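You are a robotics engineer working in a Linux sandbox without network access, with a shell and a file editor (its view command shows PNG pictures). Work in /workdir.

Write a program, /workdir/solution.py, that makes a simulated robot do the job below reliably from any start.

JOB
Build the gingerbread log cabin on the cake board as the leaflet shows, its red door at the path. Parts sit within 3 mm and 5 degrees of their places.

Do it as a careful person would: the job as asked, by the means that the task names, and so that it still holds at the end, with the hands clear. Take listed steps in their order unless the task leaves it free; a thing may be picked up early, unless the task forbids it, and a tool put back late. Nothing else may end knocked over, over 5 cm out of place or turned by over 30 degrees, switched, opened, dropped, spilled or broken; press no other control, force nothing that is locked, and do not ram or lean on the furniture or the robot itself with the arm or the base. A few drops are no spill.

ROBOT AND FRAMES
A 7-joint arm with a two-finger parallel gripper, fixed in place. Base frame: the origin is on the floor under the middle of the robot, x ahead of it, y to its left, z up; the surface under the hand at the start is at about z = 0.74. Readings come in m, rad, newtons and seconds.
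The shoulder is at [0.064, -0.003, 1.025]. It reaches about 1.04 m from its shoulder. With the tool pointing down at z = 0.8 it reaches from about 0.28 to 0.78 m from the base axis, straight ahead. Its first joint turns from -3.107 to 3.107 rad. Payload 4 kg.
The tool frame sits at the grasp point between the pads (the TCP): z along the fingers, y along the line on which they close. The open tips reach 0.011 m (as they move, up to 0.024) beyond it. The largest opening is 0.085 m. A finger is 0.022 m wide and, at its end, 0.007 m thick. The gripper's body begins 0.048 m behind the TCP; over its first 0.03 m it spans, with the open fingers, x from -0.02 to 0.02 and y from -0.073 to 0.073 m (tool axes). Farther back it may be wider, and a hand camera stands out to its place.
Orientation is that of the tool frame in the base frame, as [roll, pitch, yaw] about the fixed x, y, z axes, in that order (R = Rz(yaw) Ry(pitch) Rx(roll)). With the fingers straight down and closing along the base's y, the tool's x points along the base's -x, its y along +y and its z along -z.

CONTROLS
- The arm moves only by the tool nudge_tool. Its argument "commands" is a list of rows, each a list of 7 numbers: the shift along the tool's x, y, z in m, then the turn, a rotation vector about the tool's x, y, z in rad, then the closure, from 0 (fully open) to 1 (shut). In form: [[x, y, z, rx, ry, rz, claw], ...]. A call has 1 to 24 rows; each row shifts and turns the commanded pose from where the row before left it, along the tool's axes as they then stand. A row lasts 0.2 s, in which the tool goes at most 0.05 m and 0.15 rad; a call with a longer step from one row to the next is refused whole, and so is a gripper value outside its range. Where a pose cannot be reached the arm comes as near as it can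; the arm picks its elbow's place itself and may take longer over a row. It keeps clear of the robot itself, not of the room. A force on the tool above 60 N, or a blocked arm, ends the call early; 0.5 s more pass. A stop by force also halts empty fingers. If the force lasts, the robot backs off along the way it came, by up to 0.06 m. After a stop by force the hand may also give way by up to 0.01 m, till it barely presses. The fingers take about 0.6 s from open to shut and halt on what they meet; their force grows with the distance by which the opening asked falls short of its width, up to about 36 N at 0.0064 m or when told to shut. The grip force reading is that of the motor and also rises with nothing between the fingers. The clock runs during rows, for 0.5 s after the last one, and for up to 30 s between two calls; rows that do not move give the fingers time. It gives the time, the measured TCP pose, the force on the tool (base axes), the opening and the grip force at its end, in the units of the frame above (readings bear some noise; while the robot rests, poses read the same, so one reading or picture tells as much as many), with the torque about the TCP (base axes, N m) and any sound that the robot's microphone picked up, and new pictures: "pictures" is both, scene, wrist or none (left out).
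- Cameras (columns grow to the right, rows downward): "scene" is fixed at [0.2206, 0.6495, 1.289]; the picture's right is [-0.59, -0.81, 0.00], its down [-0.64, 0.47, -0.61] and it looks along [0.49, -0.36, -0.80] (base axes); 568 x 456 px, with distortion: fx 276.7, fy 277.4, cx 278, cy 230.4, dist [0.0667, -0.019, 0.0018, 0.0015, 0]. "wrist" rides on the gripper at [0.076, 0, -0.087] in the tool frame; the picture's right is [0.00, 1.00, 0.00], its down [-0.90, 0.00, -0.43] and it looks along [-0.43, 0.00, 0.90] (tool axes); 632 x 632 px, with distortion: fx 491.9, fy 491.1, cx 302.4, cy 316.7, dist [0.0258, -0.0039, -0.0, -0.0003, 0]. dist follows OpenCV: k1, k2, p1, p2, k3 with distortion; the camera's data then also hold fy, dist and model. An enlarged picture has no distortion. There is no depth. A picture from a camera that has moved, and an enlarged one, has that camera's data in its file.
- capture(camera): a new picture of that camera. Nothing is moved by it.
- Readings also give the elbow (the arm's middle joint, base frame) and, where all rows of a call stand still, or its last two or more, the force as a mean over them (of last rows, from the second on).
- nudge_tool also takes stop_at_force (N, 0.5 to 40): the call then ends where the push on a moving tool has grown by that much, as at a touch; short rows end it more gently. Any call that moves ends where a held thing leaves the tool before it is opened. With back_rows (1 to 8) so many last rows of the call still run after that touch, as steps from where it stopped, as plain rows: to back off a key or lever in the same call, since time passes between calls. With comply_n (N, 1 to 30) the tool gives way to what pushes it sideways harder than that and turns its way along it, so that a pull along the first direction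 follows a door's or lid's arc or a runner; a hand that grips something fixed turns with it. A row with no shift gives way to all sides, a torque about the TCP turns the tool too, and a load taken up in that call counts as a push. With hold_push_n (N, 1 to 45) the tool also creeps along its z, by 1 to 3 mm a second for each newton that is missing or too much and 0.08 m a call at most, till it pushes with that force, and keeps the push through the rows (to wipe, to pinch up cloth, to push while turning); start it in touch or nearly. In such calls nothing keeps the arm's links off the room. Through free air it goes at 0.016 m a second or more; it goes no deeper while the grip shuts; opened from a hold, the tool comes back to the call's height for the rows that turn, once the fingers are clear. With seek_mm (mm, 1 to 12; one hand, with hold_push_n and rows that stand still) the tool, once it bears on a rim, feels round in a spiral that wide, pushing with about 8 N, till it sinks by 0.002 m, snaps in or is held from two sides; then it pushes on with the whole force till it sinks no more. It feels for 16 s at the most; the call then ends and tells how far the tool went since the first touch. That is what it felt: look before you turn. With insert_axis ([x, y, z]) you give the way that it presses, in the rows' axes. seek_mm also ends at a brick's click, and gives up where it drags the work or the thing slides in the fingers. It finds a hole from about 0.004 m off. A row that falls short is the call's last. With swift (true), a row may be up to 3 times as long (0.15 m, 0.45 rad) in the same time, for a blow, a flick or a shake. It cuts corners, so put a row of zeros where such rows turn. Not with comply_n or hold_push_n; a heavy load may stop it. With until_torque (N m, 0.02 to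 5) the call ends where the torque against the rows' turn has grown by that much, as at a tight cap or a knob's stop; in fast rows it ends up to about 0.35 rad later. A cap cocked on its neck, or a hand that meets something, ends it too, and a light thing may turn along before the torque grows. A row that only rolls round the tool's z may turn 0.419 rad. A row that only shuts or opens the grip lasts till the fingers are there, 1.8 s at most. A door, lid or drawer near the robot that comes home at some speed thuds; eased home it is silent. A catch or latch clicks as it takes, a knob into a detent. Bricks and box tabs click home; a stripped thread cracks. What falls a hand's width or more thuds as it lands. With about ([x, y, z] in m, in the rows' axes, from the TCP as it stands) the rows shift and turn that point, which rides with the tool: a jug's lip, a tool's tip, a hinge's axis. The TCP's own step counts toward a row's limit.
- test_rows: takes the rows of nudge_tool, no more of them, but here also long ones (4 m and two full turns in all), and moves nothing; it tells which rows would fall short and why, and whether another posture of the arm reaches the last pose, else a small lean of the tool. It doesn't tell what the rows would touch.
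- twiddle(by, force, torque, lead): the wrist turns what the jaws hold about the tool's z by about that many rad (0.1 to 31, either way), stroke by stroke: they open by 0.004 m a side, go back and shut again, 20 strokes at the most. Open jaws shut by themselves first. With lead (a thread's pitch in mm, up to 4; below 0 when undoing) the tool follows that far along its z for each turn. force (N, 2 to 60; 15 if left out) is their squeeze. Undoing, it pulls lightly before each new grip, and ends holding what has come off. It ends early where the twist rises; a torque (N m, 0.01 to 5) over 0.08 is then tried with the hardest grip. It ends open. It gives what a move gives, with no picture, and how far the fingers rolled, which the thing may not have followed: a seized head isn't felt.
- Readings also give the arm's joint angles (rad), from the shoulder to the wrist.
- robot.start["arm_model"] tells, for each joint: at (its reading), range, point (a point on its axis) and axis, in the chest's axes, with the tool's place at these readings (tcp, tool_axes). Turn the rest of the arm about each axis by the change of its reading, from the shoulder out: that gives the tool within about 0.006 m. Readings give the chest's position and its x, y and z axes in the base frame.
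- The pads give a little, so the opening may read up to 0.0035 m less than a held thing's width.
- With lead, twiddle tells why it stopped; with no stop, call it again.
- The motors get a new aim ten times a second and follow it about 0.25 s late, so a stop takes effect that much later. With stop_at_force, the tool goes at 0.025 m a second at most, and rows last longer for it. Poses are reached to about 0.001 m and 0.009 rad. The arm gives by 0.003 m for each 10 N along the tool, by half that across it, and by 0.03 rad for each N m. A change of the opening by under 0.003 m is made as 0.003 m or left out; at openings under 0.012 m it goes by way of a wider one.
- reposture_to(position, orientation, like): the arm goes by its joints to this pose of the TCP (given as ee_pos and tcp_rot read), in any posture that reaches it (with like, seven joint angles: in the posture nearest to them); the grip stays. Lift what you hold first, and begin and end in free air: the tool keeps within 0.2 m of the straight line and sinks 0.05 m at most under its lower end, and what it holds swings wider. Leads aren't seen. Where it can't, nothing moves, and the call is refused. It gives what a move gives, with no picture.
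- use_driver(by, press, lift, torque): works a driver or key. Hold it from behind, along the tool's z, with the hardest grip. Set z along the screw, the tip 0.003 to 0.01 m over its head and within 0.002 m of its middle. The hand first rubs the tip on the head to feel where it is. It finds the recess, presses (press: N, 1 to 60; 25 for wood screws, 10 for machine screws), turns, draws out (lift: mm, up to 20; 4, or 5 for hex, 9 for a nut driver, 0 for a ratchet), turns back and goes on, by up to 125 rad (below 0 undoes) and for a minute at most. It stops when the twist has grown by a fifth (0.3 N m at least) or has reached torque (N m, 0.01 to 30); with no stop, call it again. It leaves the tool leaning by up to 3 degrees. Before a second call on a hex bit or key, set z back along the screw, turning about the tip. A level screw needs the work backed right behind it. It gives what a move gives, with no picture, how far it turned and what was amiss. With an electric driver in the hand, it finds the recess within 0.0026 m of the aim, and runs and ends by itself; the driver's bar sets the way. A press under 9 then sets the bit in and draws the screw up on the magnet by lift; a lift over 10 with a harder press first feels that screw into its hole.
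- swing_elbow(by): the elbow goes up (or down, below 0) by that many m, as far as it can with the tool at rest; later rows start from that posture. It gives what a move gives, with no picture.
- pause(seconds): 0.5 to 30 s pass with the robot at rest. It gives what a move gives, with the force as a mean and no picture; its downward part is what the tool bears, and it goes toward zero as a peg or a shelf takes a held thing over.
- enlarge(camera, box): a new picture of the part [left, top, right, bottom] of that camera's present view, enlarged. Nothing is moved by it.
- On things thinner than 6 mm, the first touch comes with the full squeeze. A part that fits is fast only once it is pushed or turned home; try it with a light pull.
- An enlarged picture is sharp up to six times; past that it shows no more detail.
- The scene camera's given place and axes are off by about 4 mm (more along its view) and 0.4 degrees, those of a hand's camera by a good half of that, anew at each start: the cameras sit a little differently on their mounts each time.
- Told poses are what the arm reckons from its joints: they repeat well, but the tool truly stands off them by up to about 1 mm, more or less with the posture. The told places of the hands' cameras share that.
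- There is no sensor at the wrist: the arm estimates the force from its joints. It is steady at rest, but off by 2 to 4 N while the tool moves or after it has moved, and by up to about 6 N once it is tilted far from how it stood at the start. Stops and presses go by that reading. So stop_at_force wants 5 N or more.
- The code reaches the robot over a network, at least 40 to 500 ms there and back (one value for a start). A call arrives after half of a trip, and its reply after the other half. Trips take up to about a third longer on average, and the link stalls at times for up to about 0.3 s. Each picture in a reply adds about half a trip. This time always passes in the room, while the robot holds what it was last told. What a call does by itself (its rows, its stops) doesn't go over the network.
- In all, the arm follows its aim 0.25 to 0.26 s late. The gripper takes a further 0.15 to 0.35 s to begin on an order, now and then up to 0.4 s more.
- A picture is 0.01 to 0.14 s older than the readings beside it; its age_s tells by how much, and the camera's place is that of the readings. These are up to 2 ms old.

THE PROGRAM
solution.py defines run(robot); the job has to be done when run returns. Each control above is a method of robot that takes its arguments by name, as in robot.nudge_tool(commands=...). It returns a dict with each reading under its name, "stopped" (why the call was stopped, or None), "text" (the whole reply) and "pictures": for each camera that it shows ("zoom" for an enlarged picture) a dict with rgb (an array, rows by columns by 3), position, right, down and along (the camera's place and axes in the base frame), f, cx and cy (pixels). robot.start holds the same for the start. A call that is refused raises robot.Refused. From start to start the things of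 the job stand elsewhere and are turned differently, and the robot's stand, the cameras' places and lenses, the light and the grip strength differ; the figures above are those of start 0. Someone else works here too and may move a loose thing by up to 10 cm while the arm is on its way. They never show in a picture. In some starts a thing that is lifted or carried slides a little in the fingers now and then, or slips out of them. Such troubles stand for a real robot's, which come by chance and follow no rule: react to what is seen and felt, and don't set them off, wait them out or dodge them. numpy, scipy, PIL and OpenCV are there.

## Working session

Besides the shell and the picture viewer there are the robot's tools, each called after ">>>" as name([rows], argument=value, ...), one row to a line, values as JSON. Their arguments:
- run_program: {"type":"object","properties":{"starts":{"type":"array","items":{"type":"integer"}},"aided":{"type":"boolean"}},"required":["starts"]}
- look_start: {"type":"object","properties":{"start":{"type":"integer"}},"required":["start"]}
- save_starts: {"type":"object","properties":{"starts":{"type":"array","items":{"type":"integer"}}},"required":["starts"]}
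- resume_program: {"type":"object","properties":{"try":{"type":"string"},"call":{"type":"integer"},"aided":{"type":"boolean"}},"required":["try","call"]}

Start 0 reads:
time_s: 0.0
ee_pos: [0.3328, 0.335, 1.0241]
tcp_rot: [-3.141, 0.0, 3.141]
contact_force: [0.0, 0.0, 0.0]
moment: [0.0, 0.0, 0.0]
grip_width: 0.0853
finger_force: 0.0
joint angles: [0.883, 0.316, 0.0, 1.548, -0.002, 1.276, 2.258]
elbow: [0.1471, 0.098, 1.4249]
chest position: [-0.0001, 0.0001, 1.0247]
chest axes: [[1.0, 0.0002, 0.0], [-0.0002, 1.0, 0.0], [0.0, 0.0, 1.0]]
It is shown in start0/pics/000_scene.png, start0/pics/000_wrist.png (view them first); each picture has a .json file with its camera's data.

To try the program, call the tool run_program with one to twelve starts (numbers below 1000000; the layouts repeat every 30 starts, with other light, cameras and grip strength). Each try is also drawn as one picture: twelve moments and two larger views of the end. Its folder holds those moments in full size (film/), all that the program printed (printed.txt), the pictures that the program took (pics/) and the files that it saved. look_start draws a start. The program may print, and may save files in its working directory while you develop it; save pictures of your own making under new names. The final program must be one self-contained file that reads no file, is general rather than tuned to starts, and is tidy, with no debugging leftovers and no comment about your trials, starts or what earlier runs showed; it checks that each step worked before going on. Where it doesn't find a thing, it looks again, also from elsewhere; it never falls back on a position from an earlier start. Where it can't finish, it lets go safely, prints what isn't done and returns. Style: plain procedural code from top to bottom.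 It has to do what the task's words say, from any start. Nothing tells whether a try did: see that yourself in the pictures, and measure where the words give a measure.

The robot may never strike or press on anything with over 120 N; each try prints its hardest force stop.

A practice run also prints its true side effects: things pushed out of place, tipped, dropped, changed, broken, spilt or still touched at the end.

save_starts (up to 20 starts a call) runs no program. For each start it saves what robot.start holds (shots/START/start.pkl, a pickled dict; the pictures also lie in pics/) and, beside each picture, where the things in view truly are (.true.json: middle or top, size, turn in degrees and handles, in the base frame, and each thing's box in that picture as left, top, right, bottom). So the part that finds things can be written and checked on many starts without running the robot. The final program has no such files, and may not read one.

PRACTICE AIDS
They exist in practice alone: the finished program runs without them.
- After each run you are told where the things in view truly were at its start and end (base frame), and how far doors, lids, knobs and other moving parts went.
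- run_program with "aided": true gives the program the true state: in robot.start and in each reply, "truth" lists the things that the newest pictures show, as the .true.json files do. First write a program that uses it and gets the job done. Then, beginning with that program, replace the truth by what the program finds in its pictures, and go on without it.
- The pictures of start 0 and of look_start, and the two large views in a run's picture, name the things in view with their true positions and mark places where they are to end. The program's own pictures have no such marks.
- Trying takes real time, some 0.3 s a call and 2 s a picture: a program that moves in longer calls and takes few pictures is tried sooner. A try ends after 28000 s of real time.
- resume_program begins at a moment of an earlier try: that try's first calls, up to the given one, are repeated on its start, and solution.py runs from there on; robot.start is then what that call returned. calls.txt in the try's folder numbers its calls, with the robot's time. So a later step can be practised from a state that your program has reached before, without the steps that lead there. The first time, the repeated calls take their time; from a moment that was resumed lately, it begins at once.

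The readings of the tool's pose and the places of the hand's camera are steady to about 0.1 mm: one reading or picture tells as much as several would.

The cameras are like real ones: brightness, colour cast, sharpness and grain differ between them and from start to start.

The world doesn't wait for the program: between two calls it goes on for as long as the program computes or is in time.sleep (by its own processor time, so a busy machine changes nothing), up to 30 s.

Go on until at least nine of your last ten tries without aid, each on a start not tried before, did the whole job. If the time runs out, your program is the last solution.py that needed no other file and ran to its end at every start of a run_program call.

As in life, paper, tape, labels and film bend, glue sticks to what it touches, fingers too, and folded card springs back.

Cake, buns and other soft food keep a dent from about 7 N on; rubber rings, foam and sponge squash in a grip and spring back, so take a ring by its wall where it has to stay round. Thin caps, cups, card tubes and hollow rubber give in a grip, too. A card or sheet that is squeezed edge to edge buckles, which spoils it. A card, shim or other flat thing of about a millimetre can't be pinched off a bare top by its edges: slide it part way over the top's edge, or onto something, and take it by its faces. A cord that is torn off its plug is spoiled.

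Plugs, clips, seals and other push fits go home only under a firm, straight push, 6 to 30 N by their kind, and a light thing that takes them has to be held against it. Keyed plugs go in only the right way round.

```bash
cd /workdir; ls -laR . | head -50; cat start0/pics/*.json; nproc; free -g; python3 -c "import cv2, scipy, numpy; print(cv2.__version__, scipy.__version__, numpy.__version__)"; pip list 2>/dev/null
```

```text
.:
total 16
drwxr-xr-x  4 agent agent 4096 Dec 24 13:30 .
drwxr-xr-x 22 root  root  4096 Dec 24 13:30 ..
drwxr-xr-x  2 agent agent 4096 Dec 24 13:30 pics
drwxr-xr-x  3 agent agent 4096 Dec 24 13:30 start0

./pics:
total 8
drwxr-xr-x 2 agent agent 4096 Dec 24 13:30 .
drwxr-xr-x 4 agent agent 4096 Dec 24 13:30 ..

./start0:
total 12
drwxr-xr-x 3 agent agent 4096 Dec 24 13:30 .
drwxr-xr-x 4 agent agent 4096 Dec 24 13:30 ..
drwxr-xr-x 2 agent agent 4096 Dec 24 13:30 pics

./start0/pics:
total 912
drwxr-xr-x 2 agent agent   4096 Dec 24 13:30 .
drwxr-xr-x 3 agent agent   4096 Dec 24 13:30 ..
-rw-r--r-- 1 agent agent    275 Jan  1  1970 000_scene.json
-rw-r--r-- 1 agent agent 362760 Jan  1  1970 000_scene.png
-rw-r--r-- 1 agent agent    271 Jan  1  1970 000_wrist.json
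-rw-r--r-- 1 agent agent 551201 Jan  1  1970 000_wrist.png
{"position": [0.2206, 0.6495, 1.289], "right": [-0.5925, -0.8056, 0.0], "down": [-0.6411, 0.4715, -0.6055], "along": [0.4878, -0.3587, -0.7959], "f": 276.7, "cx": 278.0, "cy": 230.4, "fy": 277.4, "dist": [0.0667, -0.019, 0.0018, 0.0015, 0], "model": "radial", "age_s": 0.117}{"position": [0.2561, 0.3347, 1.1122], "right": [-0.001, 1.0, 0.0011], "down": [0.9034, 0.0004, 0.4288], "along": [0.4288, 0.0014, -0.9034], "f": 491.9, "cx": 302.4, "cy": 316.7, "fy": 491.1, "dist": [0.0258, -0.0039, -0.0, -0.0003, 0], "model": "radial", "age_s": 0.094}2
               total        used        free      shared  buff/cache   available
Mem:               3           0           3           0           0           3
Swap:              0           0           0
4.12.0 1.16.1 2.3.5
```

View /workdir/start0/pics/000_scene.png

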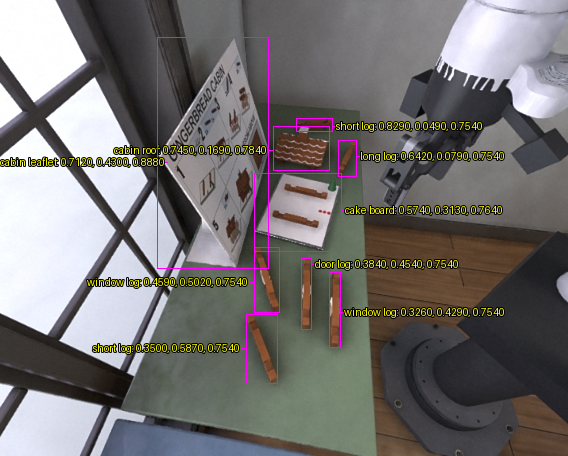

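View /workdir/start0/pics/000_wrist.png

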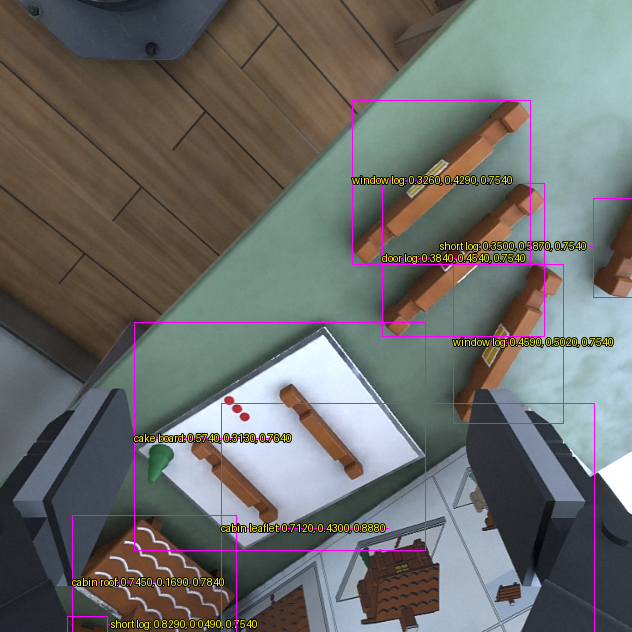

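>>> save_starts(starts=[0,1,2,3,4,5,6,7,8,9,10,11,12,13,14,15,16,17,18,19])

```text
shots/0: start.pkl, pics/000_scene.true.json, pics/000_wrist.true.json
shots/1: start.pkl, pics/000_scene.true.json, pics/000_wrist.true.json
shots/2: start.pkl, pics/000_scene.true.json, pics/000_wrist.true.json
shots/3: start.pkl, pics/000_scene.true.json, pics/000_wrist.true.json
shots/4: start.pkl, pics/000_scene.true.json, pics/000_wrist.true.json
shots/5: start.pkl, pics/000_scene.true.json, pics/000_wrist.true.json
shots/6: start.pkl, pics/000_scene.true.json, pics/000_wrist.true.json
shots/7: start.pkl, pics/000_scene.true.json, pics/000_wrist.true.json
shots/8: start.pkl, pics/000_scene.true.json, pics/000_wrist.true.json
shots/9: start.pkl, pics/000_scene.true.json, pics/000_wrist.true.json
shots/10: start.pkl, pics/000_scene.true.json, pics/000_wrist.true.json
shots/11: start.pkl, pics/000_scene.true.json, pics/000_wrist.true.json
shots/12: start.pkl, pics/000_scene.true.json, pics/000_wrist.true.json
shots/13: start.pkl, pics/000_scene.true.json, pics/000_wrist.true.json
shots/14: start.pkl, pics/000_scene.true.json, pics/000_wrist.true.json
shots/15: start.pkl, pics/000_scene.true.json, pics/000_wrist.true.json
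shots/16: start.pkl, pics/000_scene.true.json, pics/000_wrist.true.json
shots/17: start.pkl, pics/000_scene.true.json, pics/000_wrist.true.json
shots/18: start.pkl, pics/000_scene.true.json, pics/000_wrist.true.json
shots/19: start.pkl, pics/000_scene.true.json, pics/000_wrist.true.json
```

>>> look_start(start=1)

```text
time_s: 0.0
ee_pos: [0.2756, 0.3297, 1.0488]
tcp_rot: [3.142, 0.0, -3.142]
contact_force: [0.0, 0.0, 0.0]
moment: [0.0, 0.0, 0.0]
grip_width: 0.0851
finger_force: 0.0
joint angles: [0.935, 0.216, -0.066, 1.604, 0.016, 1.321, 2.138]
elbow: [0.118, 0.0689, 1.436]
chest position: [-0.0001, -0.0, 1.0249]
chest axes: [[1.0, 0.0, 0.0], [0.0, 1.0, 0.0], [0.0, 0.0, 1.0]]
pictures: runs/002_start1/pics/000_scene.png, runs/002_start1/pics/000_wrist.png
```

```bash
cd /workdir; ls shots/0 shots/0/pics; cat shots/0/pics/*.true.json; echo; python3 -c "
import pickle
s=pickle.load(open('shots/0/start.pkl','rb'))
for k,v in s.items():
    if k!='pictures': print(k, v)
for c,p in s['pictures'].items():
    print(c,{k:(v if k!='rgb' else v.shape) for k,v in p.items()})
"
```

```text
shots/0:
pics
start.pkl

shots/0/pics:
000_scene.json
000_scene.png
000_scene.true.json
000_wrist.json
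000_wrist.png
000_wrist.true.json
{"time_s": 0.0, "things": [{"name": "cake board", "centre": [0.574, 0.313, 0.764], "size": [0.22, 0.17, 0.048], "yaw": -55.0, "tilt": 0, "foot_top_z": [0.74, 0.788], "box": [254, 173, 341, 251]}, {"name": "door log", "centre": [0.384, 0.454, 0.754], "size": [0.144, 0.013, 0.028], "yaw": -41.0, "tilt": 0, "foot_top_z": [0.74, 0.768], "box": [301, 258, 311, 329]}, {"name": "long log", "centre": [0.642, 0.079, 0.754], "size": [0.144, 0.013, 0.028], "yaw": 119.0, "tilt": 0, "foot_top_z": [0.74, 0.768], "box": [338, 140, 356, 176]}, {"name": "short log", "centre": [0.35, 0.587, 0.754], "size": [0.116, 0.013, 0.028], "yaw": -12.0, "tilt": 0, "foot_top_z": [0.74, 0.768], "box": [246, 314, 277, 383]}, {"name": "window log", "centre": [0.326, 0.429, 0.754], "size": [0.144, 0.013, 0.028], "yaw": -45.0, "tilt": 0, "foot_top_z": [0.74, 0.768], "box": [329, 272, 340, 347]}, {"name": "short log", "centre": [0.829, 0.049, 0.754], "size": [0.116, 0.013, 0.028], "yaw": 64.0, "tilt": 0, "foot_top_z": [0.74, 0.768], "box": [296, 118, 332, 131]}, {"name": "window log", "centre": [0.459, 0.502, 0.754], "size": [0.144, 0.013, 0.028], "yaw": 161.0, "tilt": 0, "foot_top_z": [0.74, 0.768], "box": [254, 247, 279, 312]}, {"name": "cabin roof", "centre": [0.745, 0.169, 0.784], "size": [0.144, 0.126, 0.089], "yaw": 37.0, "tilt": 0, "foot_top_z": [0.74, 0.829], "box": [273, 126, 329, 170]}, {"name": "cabin leaflet", "centre": [0.712, 0.43, 0.888], "size": [0.42, 0.115, 0.296], "yaw": -45.0, "tilt": 0, "foot_top_z": [0.74, 1.036], "box": [157, 37, 268, 268]}]}{"time_s": 0.0, "things": [{"name": "cake board", "centre": [0.574, 0.313, 0.764], "size": [0.22, 0.17, 0.048], "yaw": -55.0, "tilt": 0, "foot_top_z": [0.74, 0.788], "box": [134, 322, 425, 550]}, {"name": "door log",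 "centre": [0.384, 0.454, 0.754], "size": [0.144, 0.013, 0.028], "yaw": -41.0, "tilt": 0, "foot_top_z": [0.74, 0.768], "box": [382, 183, 544, 336]}, {"name": "long log", "centre": [0.642, 0.079, 0.754], "size": [0.144, 0.013, 0.028], "yaw": 119.0, "tilt": 0, "foot_top_z": [0.74, 0.768]}, {"name": "short log", "centre": [0.35, 0.587, 0.754], "size": [0.116, 0.013, 0.028], "yaw": -12.0, "tilt": 0, "foot_top_z": [0.74, 0.768], "box": [593, 198, 635, 297]}, {"name": "window log", "centre": [0.326, 0.429, 0.754], "size": [0.144, 0.013, 0.028], "yaw": -45.0, "tilt": 0, "foot_top_z": [0.74, 0.768], "box": [352, 100, 530, 264]}, {"name": "short log", "centre": [0.829, 0.049, 0.754], "size": [0.116, 0.013, 0.028], "yaw": 64.0, "tilt": 0, "foot_top_z": [0.74, 0.768], "box": [67, 616, 107, 651]}, {"name": "window log", "centre": [0.459, 0.502, 0.754], "size": [0.144, 0.013, 0.028], "yaw": 161.0, "tilt": 0, "foot_top_z": [0.74, 0.768], "box": [453, 264, 563, 423]}, {"name": "cabin roof", "centre": [0.745, 0.169, 0.784], "size": [0.144, 0.126, 0.089], "yaw": 37.0, "tilt": 0, "foot_top_z": [0.74, 0.829], "box": [72, 515, 236, 651]}, {"name": "cabin leaflet", "centre": [0.712, 0.43, 0.888], "size": [0.42, 0.115, 0.296], "yaw": -45.0, "tilt": 0, "foot_top_z": [0.74, 1.036], "box": [221, 403, 594, 651]}]}
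stopped None
text time_s: 0.0
ee_pos: [0.3328, 0.335, 1.0241]
tcp_rot: [-3.141, 0.0, 3.141]
contact_force: [0.0, 0.0, 0.0]
moment: [0.0, 0.0, 0.0]
grip_width: 0.0853
finger_force: 0.0
joint angles: [0.883, 0.316, 0.0, 1.548, -0.002, 1.276, 2.258]
elbow: [0.1471, 0.098, 1.4249]
chest position: [-0.0001, 0.0001, 1.0247]
chest axes: [[1.0, 0.0002, 0.0], [-0.0002, 1.0, 0.0], [0.0, 0.0, 1.0]]
time_s 0.0
ee_pos [0.3328, 0.335, 1.0241]
tcp_rot [-3.141, 0.0, 3.141]
contact_force [0.0, 0.0, 0.0]
moment [0.0, 0.0, 0.0]
grip_width 0.0853
finger_force 0.0
joint angles [0.883, 0.316, 0.0, 1.548, -0.002, 1.276, 2.258]
elbow [0.1471, 0.098, 1.4249]
chest position [-0.0001, 0.0001, 1.0247]
chest axes [[1.0, 0.0002, 0.0], [-0.0002, 1.0, 0.0], [0.0, 0.0, 1.0]]
arm_model {'at': [0.88366, 0.31678, 0.0007, 1.54776, -0.00105, 1.27671, 2.25863], 'range': [[-3.05433, 3.05433], [-2.19911, 2.19911], [-3.05433, 3.05433], [0.03491, 2.53073], [-3.05433, 3.05433], [-2.04204, 2.04204], [-3.05433, 3.05433]], 'point': [[0.06, 0.0, -0.1284], [0.0642, -0.0034, 0.0], [0.1106, 0.0432, 0.1999], [0.1473, 0.0979, 0.3998], [0.269, 0.2561, 0.3395], [0.3332, 0.3346, 0.3088], [0.333, 0.3348, 0.1414]], 'axis': [[0.0, 0.0, 1.0], [-0.7731, 0.6343, 0.0], [-0.1976, -0.2408, -0.9503], [-0.7727, 0.6347, -0.0002], [-0.6076, -0.7396, 0.2895], [-0.7725, 0.635, 0.0009], [0.0004, -0.0009, 1.0]], 'slides': [False, False, False, False, False, False, False], 'tcp': [0.333, 0.335, -0.0007], 'tool_axes': [[-1.0, 0.0001, 0.0004], [0.0001, 1.0, 0.0009], [-0.0004, 0.0009, -1.0]]}
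scene {'position': array([0.2206, 0.6495, 1.289 ]), 'right': array([-0.5925, -0.8056,  0.    ]), 'down': array([-0.6411,  0.4715, -0.6055]), 'along': array([ 0.4878, -0.3587, -0.7959]), 'f': 276.7, 'cx': 278.0, 'cy': 230.4, 'fy': 277.4, 'dist': array([ 0.0667, -0.019 ,  0.0018,  0.0015,  0.    ]), 'model': 'radial', 'age_s': 0.117, 'rgb': (456, 568, 3)}
wrist {'position': array([0.2561, 0.3347, 1.1122]), 'right': array([-0.001 ,  1.    ,  0.0011]), 'down': array([9.034e-01, 4.000e-04, 4.288e-01]), 'along': array([ 0.4288,  0.0014, -0.9034]), 'f': 491.9, 'cx': 302.4, 'cy': 316.7, 'fy': 491.1, 'dist': array([ 0.0258, -0.0039, -0.    , -0.0003,  0.    ]), 'model': 'radial', 'age_s': 0.094, 'rgb': (632, 632, 3)}
```

View /workdir/runs/002_start1/pics/000_scene.png

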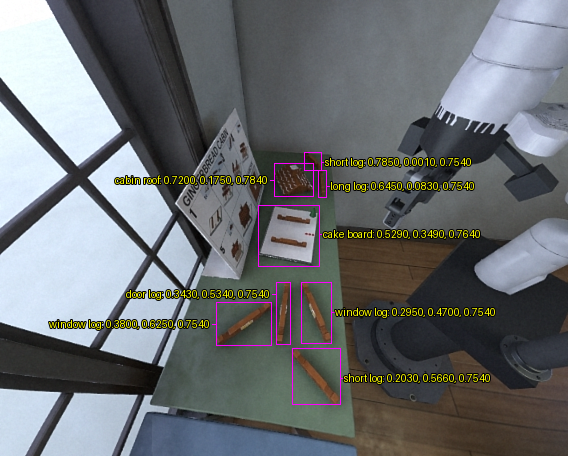

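View /workdir/runs/002_start1/pics/000_wrist.png

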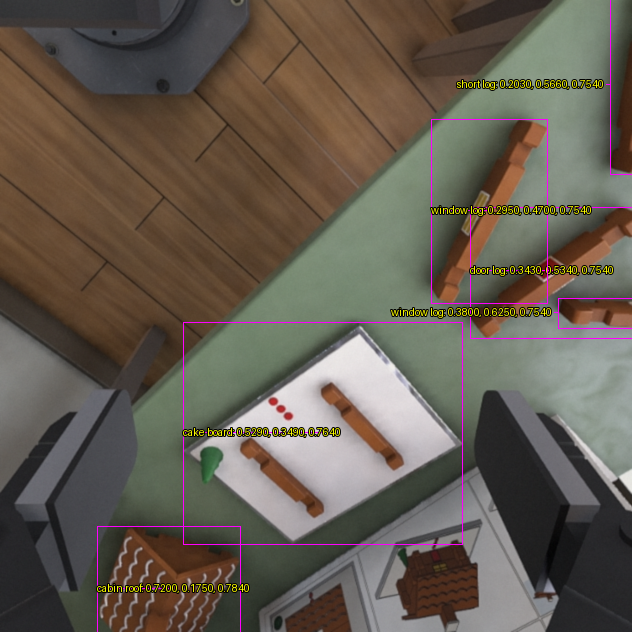

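```bash
cd /workdir; mkdir -p dev; python3 -c "
import pickle,json,numpy as np,cv2
ims=[];ws=[]
for i in range(20):
    s=pickle.load(open(f'shots/{i}/start.pkl','rb'))
    ims.append(cv2.resize(s['pictures']['scene']['rgb'],(454,365),interpolation=cv2.INTER_AREA));ws.append(cv2.resize(s['pictures']['wrist']['rgb'],(380,380),interpolation=cv2.INTER_AREA))
    t=json.load(open(f'shots/{i}/pics/000_scene.true.json'))
    print(i,s['ee_pos'],s['tcp_rot'],s['pictures']['scene']['position'],s['pictures']['scene']['f'],s['pictures']['wrist']['f'],s['pictures']['wrist']['rgb'].shape,s['pictures']['scene']['rgb'].shape)
    for th in t['things']: print('    ',th['name'],th['centre'],th['size'],th['yaw'],th['tilt'])
cv2.imwrite('dev/m_scene.png',np.vstack([np.hstack(ims[r*4:r*4+4]) for r in range(5)])[...,::-1])
cv2.imwrite('dev/m_wrist.png',np.vstack([np.hstack(ws[r*5:r*5+5]) for r in range(4)])[...,::-1])
"
```

```text
0 [0.3328, 0.335, 1.0241] [-3.141, 0.0, 3.141] [0.2206 0.6495 1.289 ] 276.7 491.9 (632, 632, 3) (456, 568, 3)
     cake board [0.574, 0.313, 0.764] [0.22, 0.17, 0.048] -55.0 0
     door log [0.384, 0.454, 0.754] [0.144, 0.013, 0.028] -41.0 0
     long log [0.642, 0.079, 0.754] [0.144, 0.013, 0.028] 119.0 0
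     short log [0.35, 0.587, 0.754] [0.116, 0.013, 0.028] -12.0 0
     window log [0.326, 0.429, 0.754] [0.144, 0.013, 0.028] -45.0 0
     short log [0.829, 0.049, 0.754] [0.116, 0.013, 0.028] 64.0 0
     window log [0.459, 0.502, 0.754] [0.144, 0.013, 0.028] 161.0 0
     cabin roof [0.745, 0.169, 0.784] [0.144, 0.126, 0.089] 37.0 0
     cabin leaflet [0.712, 0.43, 0.888] [0.42, 0.115, 0.296] -45.0 0
1 [0.2756, 0.3297, 1.0488] [3.142, 0.0, -3.142] [0.2206 0.6495 1.289 ] 203.4 491.9 (632, 632, 3) (456, 568, 3)
     cake board [0.529, 0.349, 0.764] [0.22, 0.17, 0.048] -50.0 0
     door log [0.343, 0.534, 0.754] [0.144, 0.013, 0.028] -47.0 0
     long log [0.645, 0.083, 0.754] [0.144, 0.013, 0.028] 138.0 0
     short log [0.203, 0.566, 0.754] [0.116, 0.013, 0.028] 6.0 0
     window log [0.295, 0.47, 0.754] [0.144, 0.013, 0.028] -20.0 0
     short log [0.785, 0.001, 0.754] [0.116, 0.013, 0.028] -10.0 0
     window log [0.38, 0.625, 0.754] [0.144, 0.013, 0.028] 87.0 0
     cabin roof [0.72, 0.175, 0.784] [0.144, 0.126, 0.089] -22.0 0
2 [0.4585, 0.2926, 1.0409] [3.138, 0.002, 3.14] [ 0.2206 -0.4992  1.4493] 250.2 491.9 (632, 632, 3) (456, 568, 3)
     cake board [0.562, 0.239, 0.764] [0.22, 0.17, 0.048] -52.0 0
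     door log [0.452, 0.406, 0.754] [0.144, 0.013, 0.028] -168.0 0
     long log [0.659, 0.037, 0.754] [0.144, 0.013, 0.028] -33.0 0
     short log [0.307, 0.594, 0.754] [0.116, 0.013, 0.028] 1.0 0
     window log [0.284, 0.425, 0.754] [0.144, 0.013, 0.028] -56.0 0
     short log [0.771, -0.098, 0.754] [0.116, 0.013, 0.028] 165.0 0
     window log [0.416, 0.565, 0.754] [0.144, 0.013, 0.028] -116.0 0
     cabin roof [0.837, 0.027, 0.784] [0.144, 0.126, 0.089] 137.0 0
     cabin leaflet [0.677, 0.398, 0.888] [0.42, 0.115, 0.296] -45.0 0
3 [0.4598, 0.0187, 1.0676] [3.141, 0.0, 3.141] [0.2208 0.4998 1.4491] 250.6 491.9 (632, 632, 3) (456, 568, 3)
     cake board [0.703, 0.282, 0.764] [0.22, 0.17, 0.048] -44.0 0
     door log [0.383, 0.458, 0.754] [0.144, 0.013, 0.028] -122.0 0
     long log [0.749, 0.022, 0.754] [0.144, 0.013, 0.028] 121.0 0
     short log [0.491, 0.552, 0.754] [0.116, 0.013, 0.028] -163.0 0
     window log [0.483, 0.386, 0.754] [0.144, 0.013, 0.028] -23.0 0
     short log [0.963, 0.142, 0.754] [0.116, 0.013, 0.028] -9.0 0
     window log [0.567, 0.445, 0.754] [0.144, 0.013, 0.028] -48.0 0
     cabin roof [0.842, 0.09, 0.784] [0.144, 0.126, 0.089] 139.0 0
4 [0.5116, -0.184, 1.0371] [-3.141, 0.0, -3.141] [ 0.0504 -0.6489  1.2897] 282.2 491.9 (632, 632, 3) (456, 568, 3)
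     cake board [0.563, 0.218, 0.764] [0.22, 0.17, 0.048] -40.0 0
     door log [0.379, 0.39, 0.754] [0.144, 0.013, 0.028] -56.0 0
     long log [0.693, 0.039, 0.754] [0.144, 0.013, 0.028] 132.0 0
     short log [0.316, 0.541, 0.754] [0.116, 0.013, 0.028] -133.0 0
     window log [0.341, 0.332, 0.754] [0.144, 0.013, 0.028] -30.0 0
     short log [0.913, 0.025, 0.754] [0.116, 0.013, 0.028] 54.0 0
     window log [0.436, 0.435, 0.754] [0.144, 0.013, 0.028] 114.0 0
     cabin roof [0.81, 0.084, 0.784] [0.144, 0.126, 0.089] -38.0 0
5 [0.4569, -0.0342, 1.0492] [-3.141, 0.0, 3.14] [0.0506 0.4996 1.449 ] 241.9 491.9 (632, 632, 3) (456, 568, 3)
     cake board [0.501, 0.299, 0.764] [0.22, 0.17, 0.048] -40.0 0
     door log [0.316, 0.417, 0.754] [0.144, 0.013, 0.028] -24.0 0
     long log [0.524, 0.093, 0.754] [0.144, 0.013, 0.028] -35.0 0
     short log [0.334, 0.56, 0.754] [0.116, 0.013, 0.028] -143.0 0
     window log [0.198, 0.432, 0.754] [0.144, 0.013, 0.028] 140.0 0
     short log [0.766, -0.003, 0.754] [0.116, 0.013, 0.028] 112.0 0
     window log [0.458, 0.608, 0.754] [0.144, 0.013, 0.028] 105.0 0
     cabin roof [0.675, 0.139, 0.784] [0.144, 0.126, 0.089] 21.0 0
6 [0.4153, 0.2899, 1.0326] [3.141, 0.0, 3.142] [ 0.2207 -0.4991  1.4495] 289.1 491.9 (632, 632, 3) (456, 568, 3)
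     cake board [0.531, 0.214, 0.764] [0.22, 0.17, 0.048] -41.0 0
     door log [0.337, 0.333, 0.754] [0.144, 0.013, 0.028] -50.0 0
     long log [0.634, 0.011, 0.754] [0.144, 0.013, 0.028] 148.0 0
     short log [0.203, 0.504, 0.754] [0.116, 0.013, 0.028] -103.0 0
     window log [0.266, 0.35, 0.754] [0.144, 0.013, 0.028] -48.0 0
     short log [0.837, -0.028, 0.754] [0.116, 0.013, 0.028] 10.0 0
     window log [0.338, 0.396, 0.754] [0.144, 0.013, 0.028] -38.0 0
     cabin roof [0.723, 0.078, 0.784] [0.144, 0.126, 0.089] -46.0 0
     cabin leaflet [0.631, 0.373, 0.888] [0.42, 0.115, 0.296] -44.0 0
7 [0.3983, 0.2259, 0.9914] [3.14, -0.001, 3.138] [0.2241 0.4989 1.4437] 243.0 491.9 (632, 632, 3) (456, 568, 3)
     cake board [0.651, 0.23, 0.764] [0.22, 0.17, 0.048] 151.0 0
     door log [0.459, 0.427, 0.754] [0.144, 0.013, 0.028] -54.0 0
     long log [0.772, -0.005, 0.754] [0.144, 0.013, 0.028] -44.0 0
     short log [0.399, 0.59, 0.754] [0.116, 0.013, 0.028] 105.0 0
     window log [0.384, 0.381, 0.754] [0.144, 0.013, 0.028] -46.0 0
     short log [0.883, -0.078, 0.754] [0.116, 0.013, 0.028] -96.0 0
     window log [0.534, 0.553, 0.754] [0.144, 0.013, 0.028] 29.0 0
     cabin roof [0.934, 0.086, 0.784] [0.144, 0.126, 0.089] 141.0 0
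     cabin leaflet [0.748, 0.394, 0.888] [0.42, 0.115, 0.296] -45.0 0
8 [0.421, 0.1556, 1.0715] [3.138, 0.002, 3.142] [0.2209 0.4998 1.2891] 205.3 491.9 (632, 632, 3) (456, 568, 3)
     cake board [0.63, 0.203, 0.764] [0.22, 0.17, 0.048] -47.0 0
     door log [0.447, 0.362, 0.754] [0.144, 0.013, 0.028] 117.0 0
     long log [0.717, -0.005, 0.754] [0.144, 0.013, 0.028] -63.0 0
     short log [0.338, 0.458, 0.754] [0.116, 0.013, 0.028] 87.0 0
     window log [0.39, 0.282, 0.754] [0.144, 0.013, 0.028] -11.0 0
     short log [0.839, -0.091, 0.754] [0.116, 0.013, 0.028] 139.0 0
     window log [0.525, 0.524, 0.754] [0.144, 0.013, 0.028] 162.0 0
     cabin roof [0.939, 0.005, 0.784] [0.144, 0.126, 0.089] 106.0 0
     cabin leaflet [0.748, 0.324, 0.888] [0.42, 0.115, 0.296] -45.0 0
9 [0.219, 0.4129, 1.0077] [-3.14, 0.0, 3.141] [0.3997 0.4995 1.4488] 220.7 491.9 (632, 632, 3) (456, 568, 3)
     cake board [0.525, 0.281, 0.764] [0.22, 0.17, 0.048] -132.0 0
     door log [0.344, 0.456, 0.754] [0.144, 0.013, 0.028] -50.0 0
     long log [0.588, 0.082, 0.754] [0.144, 0.013, 0.028] -38.0 0
     short log [0.33, 0.626, 0.754] [0.116, 0.013, 0.028] -136.0 0
     window log [0.305, 0.392, 0.754] [0.144, 0.013, 0.028] 144.0 0
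     short log [0.756, -0.052, 0.754] [0.116, 0.013, 0.028] -150.0 0
     window log [0.462, 0.564, 0.754] [0.144, 0.013, 0.028] -153.0 0
     cabin roof [0.743, 0.089, 0.784] [0.144, 0.126, 0.089] -133.0 0
10 [0.4385, 0.1383, 1.0809] [3.141, 0.0, 3.14] [ 0.4001 -0.4989  1.2895] 290.8 491.9 (632, 632, 3) (456, 568, 3)
     cake board [0.582, 0.325, 0.764] [0.22, 0.17, 0.048] -44.0 0
     door log [0.389, 0.442, 0.754] [0.144, 0.013, 0.028] -40.0 0
     long log [0.652, 0.112, 0.754] [0.144, 0.013, 0.028] 135.0 0
     short log [0.308, 0.552, 0.754] [0.116, 0.013, 0.028] 51.0 0
     window log [0.315, 0.414, 0.754] [0.144, 0.013, 0.028] -30.0 0
     short log [0.787, -0.019, 0.754] [0.116, 0.013, 0.028] 52.0 0
     window log [0.454, 0.54, 0.754] [0.144, 0.013, 0.028] -52.0 0
     cabin roof [0.767, 0.137, 0.784] [0.144, 0.126, 0.089] -49.0 0
11 [0.3222, 0.3437, 1.0534] [3.14, 0.002, 3.14] [ 0.0506 -0.6492  1.4493] 258.5 491.9 (632, 632, 3) (456, 568, 3)
     cake board [0.489, 0.221, 0.764] [0.22, 0.17, 0.048] -62.0 0
     door log [0.32, 0.386, 0.754] [0.144, 0.013, 0.028] 130.0 0
     long log [0.636, -0.079, 0.754] [0.144, 0.013, 0.028] 148.0 0
     short log [0.287, 0.524, 0.754] [0.116, 0.013, 0.028] 72.0 0
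     window log [0.26, 0.345, 0.754] [0.144, 0.013, 0.028] 118.0 0
     short log [0.889, 0.0, 0.754] [0.116, 0.013, 0.028] 21.0 0
     window log [0.374, 0.445, 0.754] [0.144, 0.013, 0.028] -82.0 0
     cabin roof [0.683, 0.033, 0.784] [0.144, 0.126, 0.089] -39.0 0
     cabin leaflet [0.626, 0.367, 0.888] [0.42, 0.115, 0.296] -45.0 0
12 [0.4519, 0.0878, 1.0541] [3.14, 0.0, 3.14] [ 0.0504 -0.649   1.4495] 271.7 491.9 (632, 632, 3) (456, 568, 3)
     cake board [0.566, 0.221, 0.764] [0.22, 0.17, 0.048] -31.0 0
     door log [0.386, 0.365, 0.754] [0.144, 0.013, 0.028] -44.0 0
     long log [0.71, -0.072, 0.754] [0.144, 0.013, 0.028] 135.0 0
     short log [0.317, 0.514, 0.754] [0.116, 0.013, 0.028] 31.0 0
     window log [0.333, 0.333, 0.754] [0.144, 0.013, 0.028] -46.0 0
     short log [0.89, 0.007, 0.754] [0.116, 0.013, 0.028] -130.0 0
     window log [0.427, 0.466, 0.754] [0.144, 0.013, 0.028] -170.0 0
     cabin roof [0.735, 0.067, 0.784] [0.144, 0.126, 0.089] -34.0 0
     cabin leaflet [0.735, 0.323, 0.888] [0.42, 0.115, 0.296] -42.0 0
13 [0.4269, 0.2727, 1.0812] [3.142, 0.0, 3.142] [0.0508 0.4998 1.2892] 242.3 491.9 (632, 632, 3) (456, 568, 3)
     cake board [0.573, 0.128, 0.764] [0.22, 0.17, 0.048] 122.0 0
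     door log [0.36, 0.328, 0.754] [0.144, 0.013, 0.028] -38.0 0
     long log [0.711, -0.083, 0.754] [0.144, 0.013, 0.028] -29.0 0
     short log [0.211, 0.38, 0.754] [0.116, 0.013, 0.028] -9.0 0
     window log [0.331, 0.264, 0.754] [0.144, 0.013, 0.028] -26.0 0
     short log [0.954, 0.044, 0.754] [0.116, 0.013, 0.028] 177.0 0
     window log [0.469, 0.396, 0.754] [0.144, 0.013, 0.028] 143.0 0
     cabin roof [0.803, -0.007, 0.784] [0.144, 0.126, 0.089] -36.0 0
     cabin leaflet [0.689, 0.312, 0.888] [0.42, 0.115, 0.296] -45.0 0
14 [0.4992, -0.2158, 1.0217] [3.141, 0.002, -3.141] [0.0509 0.6495 1.4493] 228.2 491.9 (632, 632, 3) (456, 568, 3)
     cake board [0.582, 0.187, 0.764] [0.22, 0.17, 0.048] -60.0 0
     door log [0.423, 0.341, 0.754] [0.144, 0.013, 0.028] -45.0 0
     long log [0.764, -0.132, 0.754] [0.144, 0.013, 0.028] 144.0 0
     short log [0.402, 0.561, 0.754] [0.116, 0.013, 0.028] 91.0 0
     window log [0.419, 0.393, 0.754] [0.144, 0.013, 0.028] -45.0 0
     short log [0.885, -0.084, 0.754] [0.116, 0.013, 0.028] 33.0 0
     window log [0.504, 0.487, 0.754] [0.144, 0.013, 0.028] -127.0 0
     cabin roof [0.774, 0.04, 0.784] [0.144, 0.126, 0.089] 168.0 0
15 [0.236, 0.3946, 1.0698] [3.142, 0.0, -3.141] [ 0.0505 -0.6489  1.2898] 224.0 491.9 (632, 632, 3) (456, 568, 3)
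     cake board [0.612, 0.28, 0.764] [0.22, 0.17, 0.048] -50.0 0
     door log [0.41, 0.443, 0.754] [0.144, 0.013, 0.028] -33.0 0
     long log [0.693, 0.02, 0.754] [0.144, 0.013, 0.028] -54.0 0
     short log [0.312, 0.603, 0.754] [0.116, 0.013, 0.028] -43.0 0
     window log [0.367, 0.378, 0.754] [0.144, 0.013, 0.028] -19.0 0
     short log [0.847, -0.039, 0.754] [0.116, 0.013, 0.028] 32.0 0
     window log [0.436, 0.516, 0.754] [0.144, 0.013, 0.028] 116.0 0
     cabin roof [0.759, 0.131, 0.784] [0.144, 0.126, 0.089] 140.0 0
16 [0.4598, -0.0306, 1.0551] [3.14, 0.003, 3.14] [0.2201 0.6493 1.4491] 213.0 491.9 (632, 632, 3) (456, 568, 3)
     cake board [0.61, 0.25, 0.764] [0.22, 0.17, 0.048] -48.0 0
     door log [0.439, 0.392, 0.754] [0.144, 0.013, 0.028] -43.0 0
     long log [0.702, 0.011, 0.754] [0.144, 0.013, 0.028] -46.0 0
     short log [0.424, 0.573, 0.754] [0.116, 0.013, 0.028] 26.0 0
     window log [0.396, 0.362, 0.754] [0.144, 0.013, 0.028] -49.0 0
     short log [0.904, -0.057, 0.754] [0.116, 0.013, 0.028] -164.0 0
     window log [0.469, 0.445, 0.754] [0.144, 0.013, 0.028] -45.0 0
     cabin roof [0.83, 0.086, 0.784] [0.144, 0.126, 0.089] -38.0 0
17 [0.2594, 0.4343, 0.9832] [3.141, 0.0, -3.142] [0.3999 0.6495 1.2889] 243.8 491.9 (632, 632, 3) (456, 568, 3)
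     cake board [0.514, 0.322, 0.764] [0.22, 0.17, 0.048] -45.0 0
     door log [0.298, 0.454, 0.754] [0.144, 0.013, 0.028] -56.0 0
     long log [0.501, 0.157, 0.754] [0.144, 0.013, 0.028] -37.0 0
     short log [0.199, 0.578, 0.754] [0.116, 0.013, 0.028] -97.0 0
     window log [0.268, 0.395, 0.754] [0.144, 0.013, 0.028] -53.0 0
     short log [0.751, 0.0, 0.754] [0.116, 0.013, 0.028] -121.0 0
     window log [0.331, 0.644, 0.754] [0.144, 0.013, 0.028] 23.0 0
     cabin roof [0.687, 0.131, 0.784] [0.144, 0.126, 0.089] 46.0 0
     cabin leaflet [0.646, 0.432, 0.888] [0.42, 0.115, 0.296] -44.0 0
18 [0.2339, 0.3959, 1.0414] [3.141, 0.0, 3.142] [ 0.2205 -0.4991  1.2893] 269.4 491.9 (632, 632, 3) (456, 568, 3)
     cake board [0.501, 0.31, 0.764] [0.22, 0.17, 0.048] -52.0 0
     door log [0.296, 0.426, 0.754] [0.144, 0.013, 0.028] 122.0 0
     long log [0.619, 0.097, 0.754] [0.144, 0.013, 0.028] 130.0 0
     short log [0.191, 0.558, 0.754] [0.116, 0.013, 0.028] -157.0 0
     window log [0.198, 0.419, 0.754] [0.144, 0.013, 0.028] -36.0 0
     short log [0.836, 0.073, 0.754] [0.116, 0.013, 0.028] -134.0 0
     window log [0.306, 0.61, 0.754] [0.144, 0.013, 0.028] -50.0 0
     cabin roof [0.726, 0.131, 0.784] [0.144, 0.126, 0.089] -39.0 0
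     cabin leaflet [0.621, 0.451, 0.888] [0.42, 0.115, 0.296] -43.0 0
19 [0.5409, 0.0496, 0.9963] [3.141, 0.0, -3.141] [0.0506 0.6494 1.2892] 213.8 491.9 (632, 632, 3) (456, 568, 3)
     cake board [0.531, 0.339, 0.764] [0.22, 0.17, 0.048] -32.0 0
     door log [0.361, 0.49, 0.754] [0.144, 0.013, 0.028] -56.0 0
     long log [0.639, 0.108, 0.754] [0.144, 0.013, 0.028] -43.0 0
     short log [0.238, 0.548, 0.754] [0.116, 0.013, 0.028] 11.0 0
     window log [0.316, 0.429, 0.754] [0.144, 0.013, 0.028] 142.0 0
     short log [0.781, -0.011, 0.754] [0.116, 0.013, 0.028] 50.0 0
     window log [0.41, 0.639, 0.754] [0.144, 0.013, 0.028] 160.0 0
     cabin roof [0.756, 0.159, 0.784] [0.144, 0.126, 0.089] -33.0 0
```

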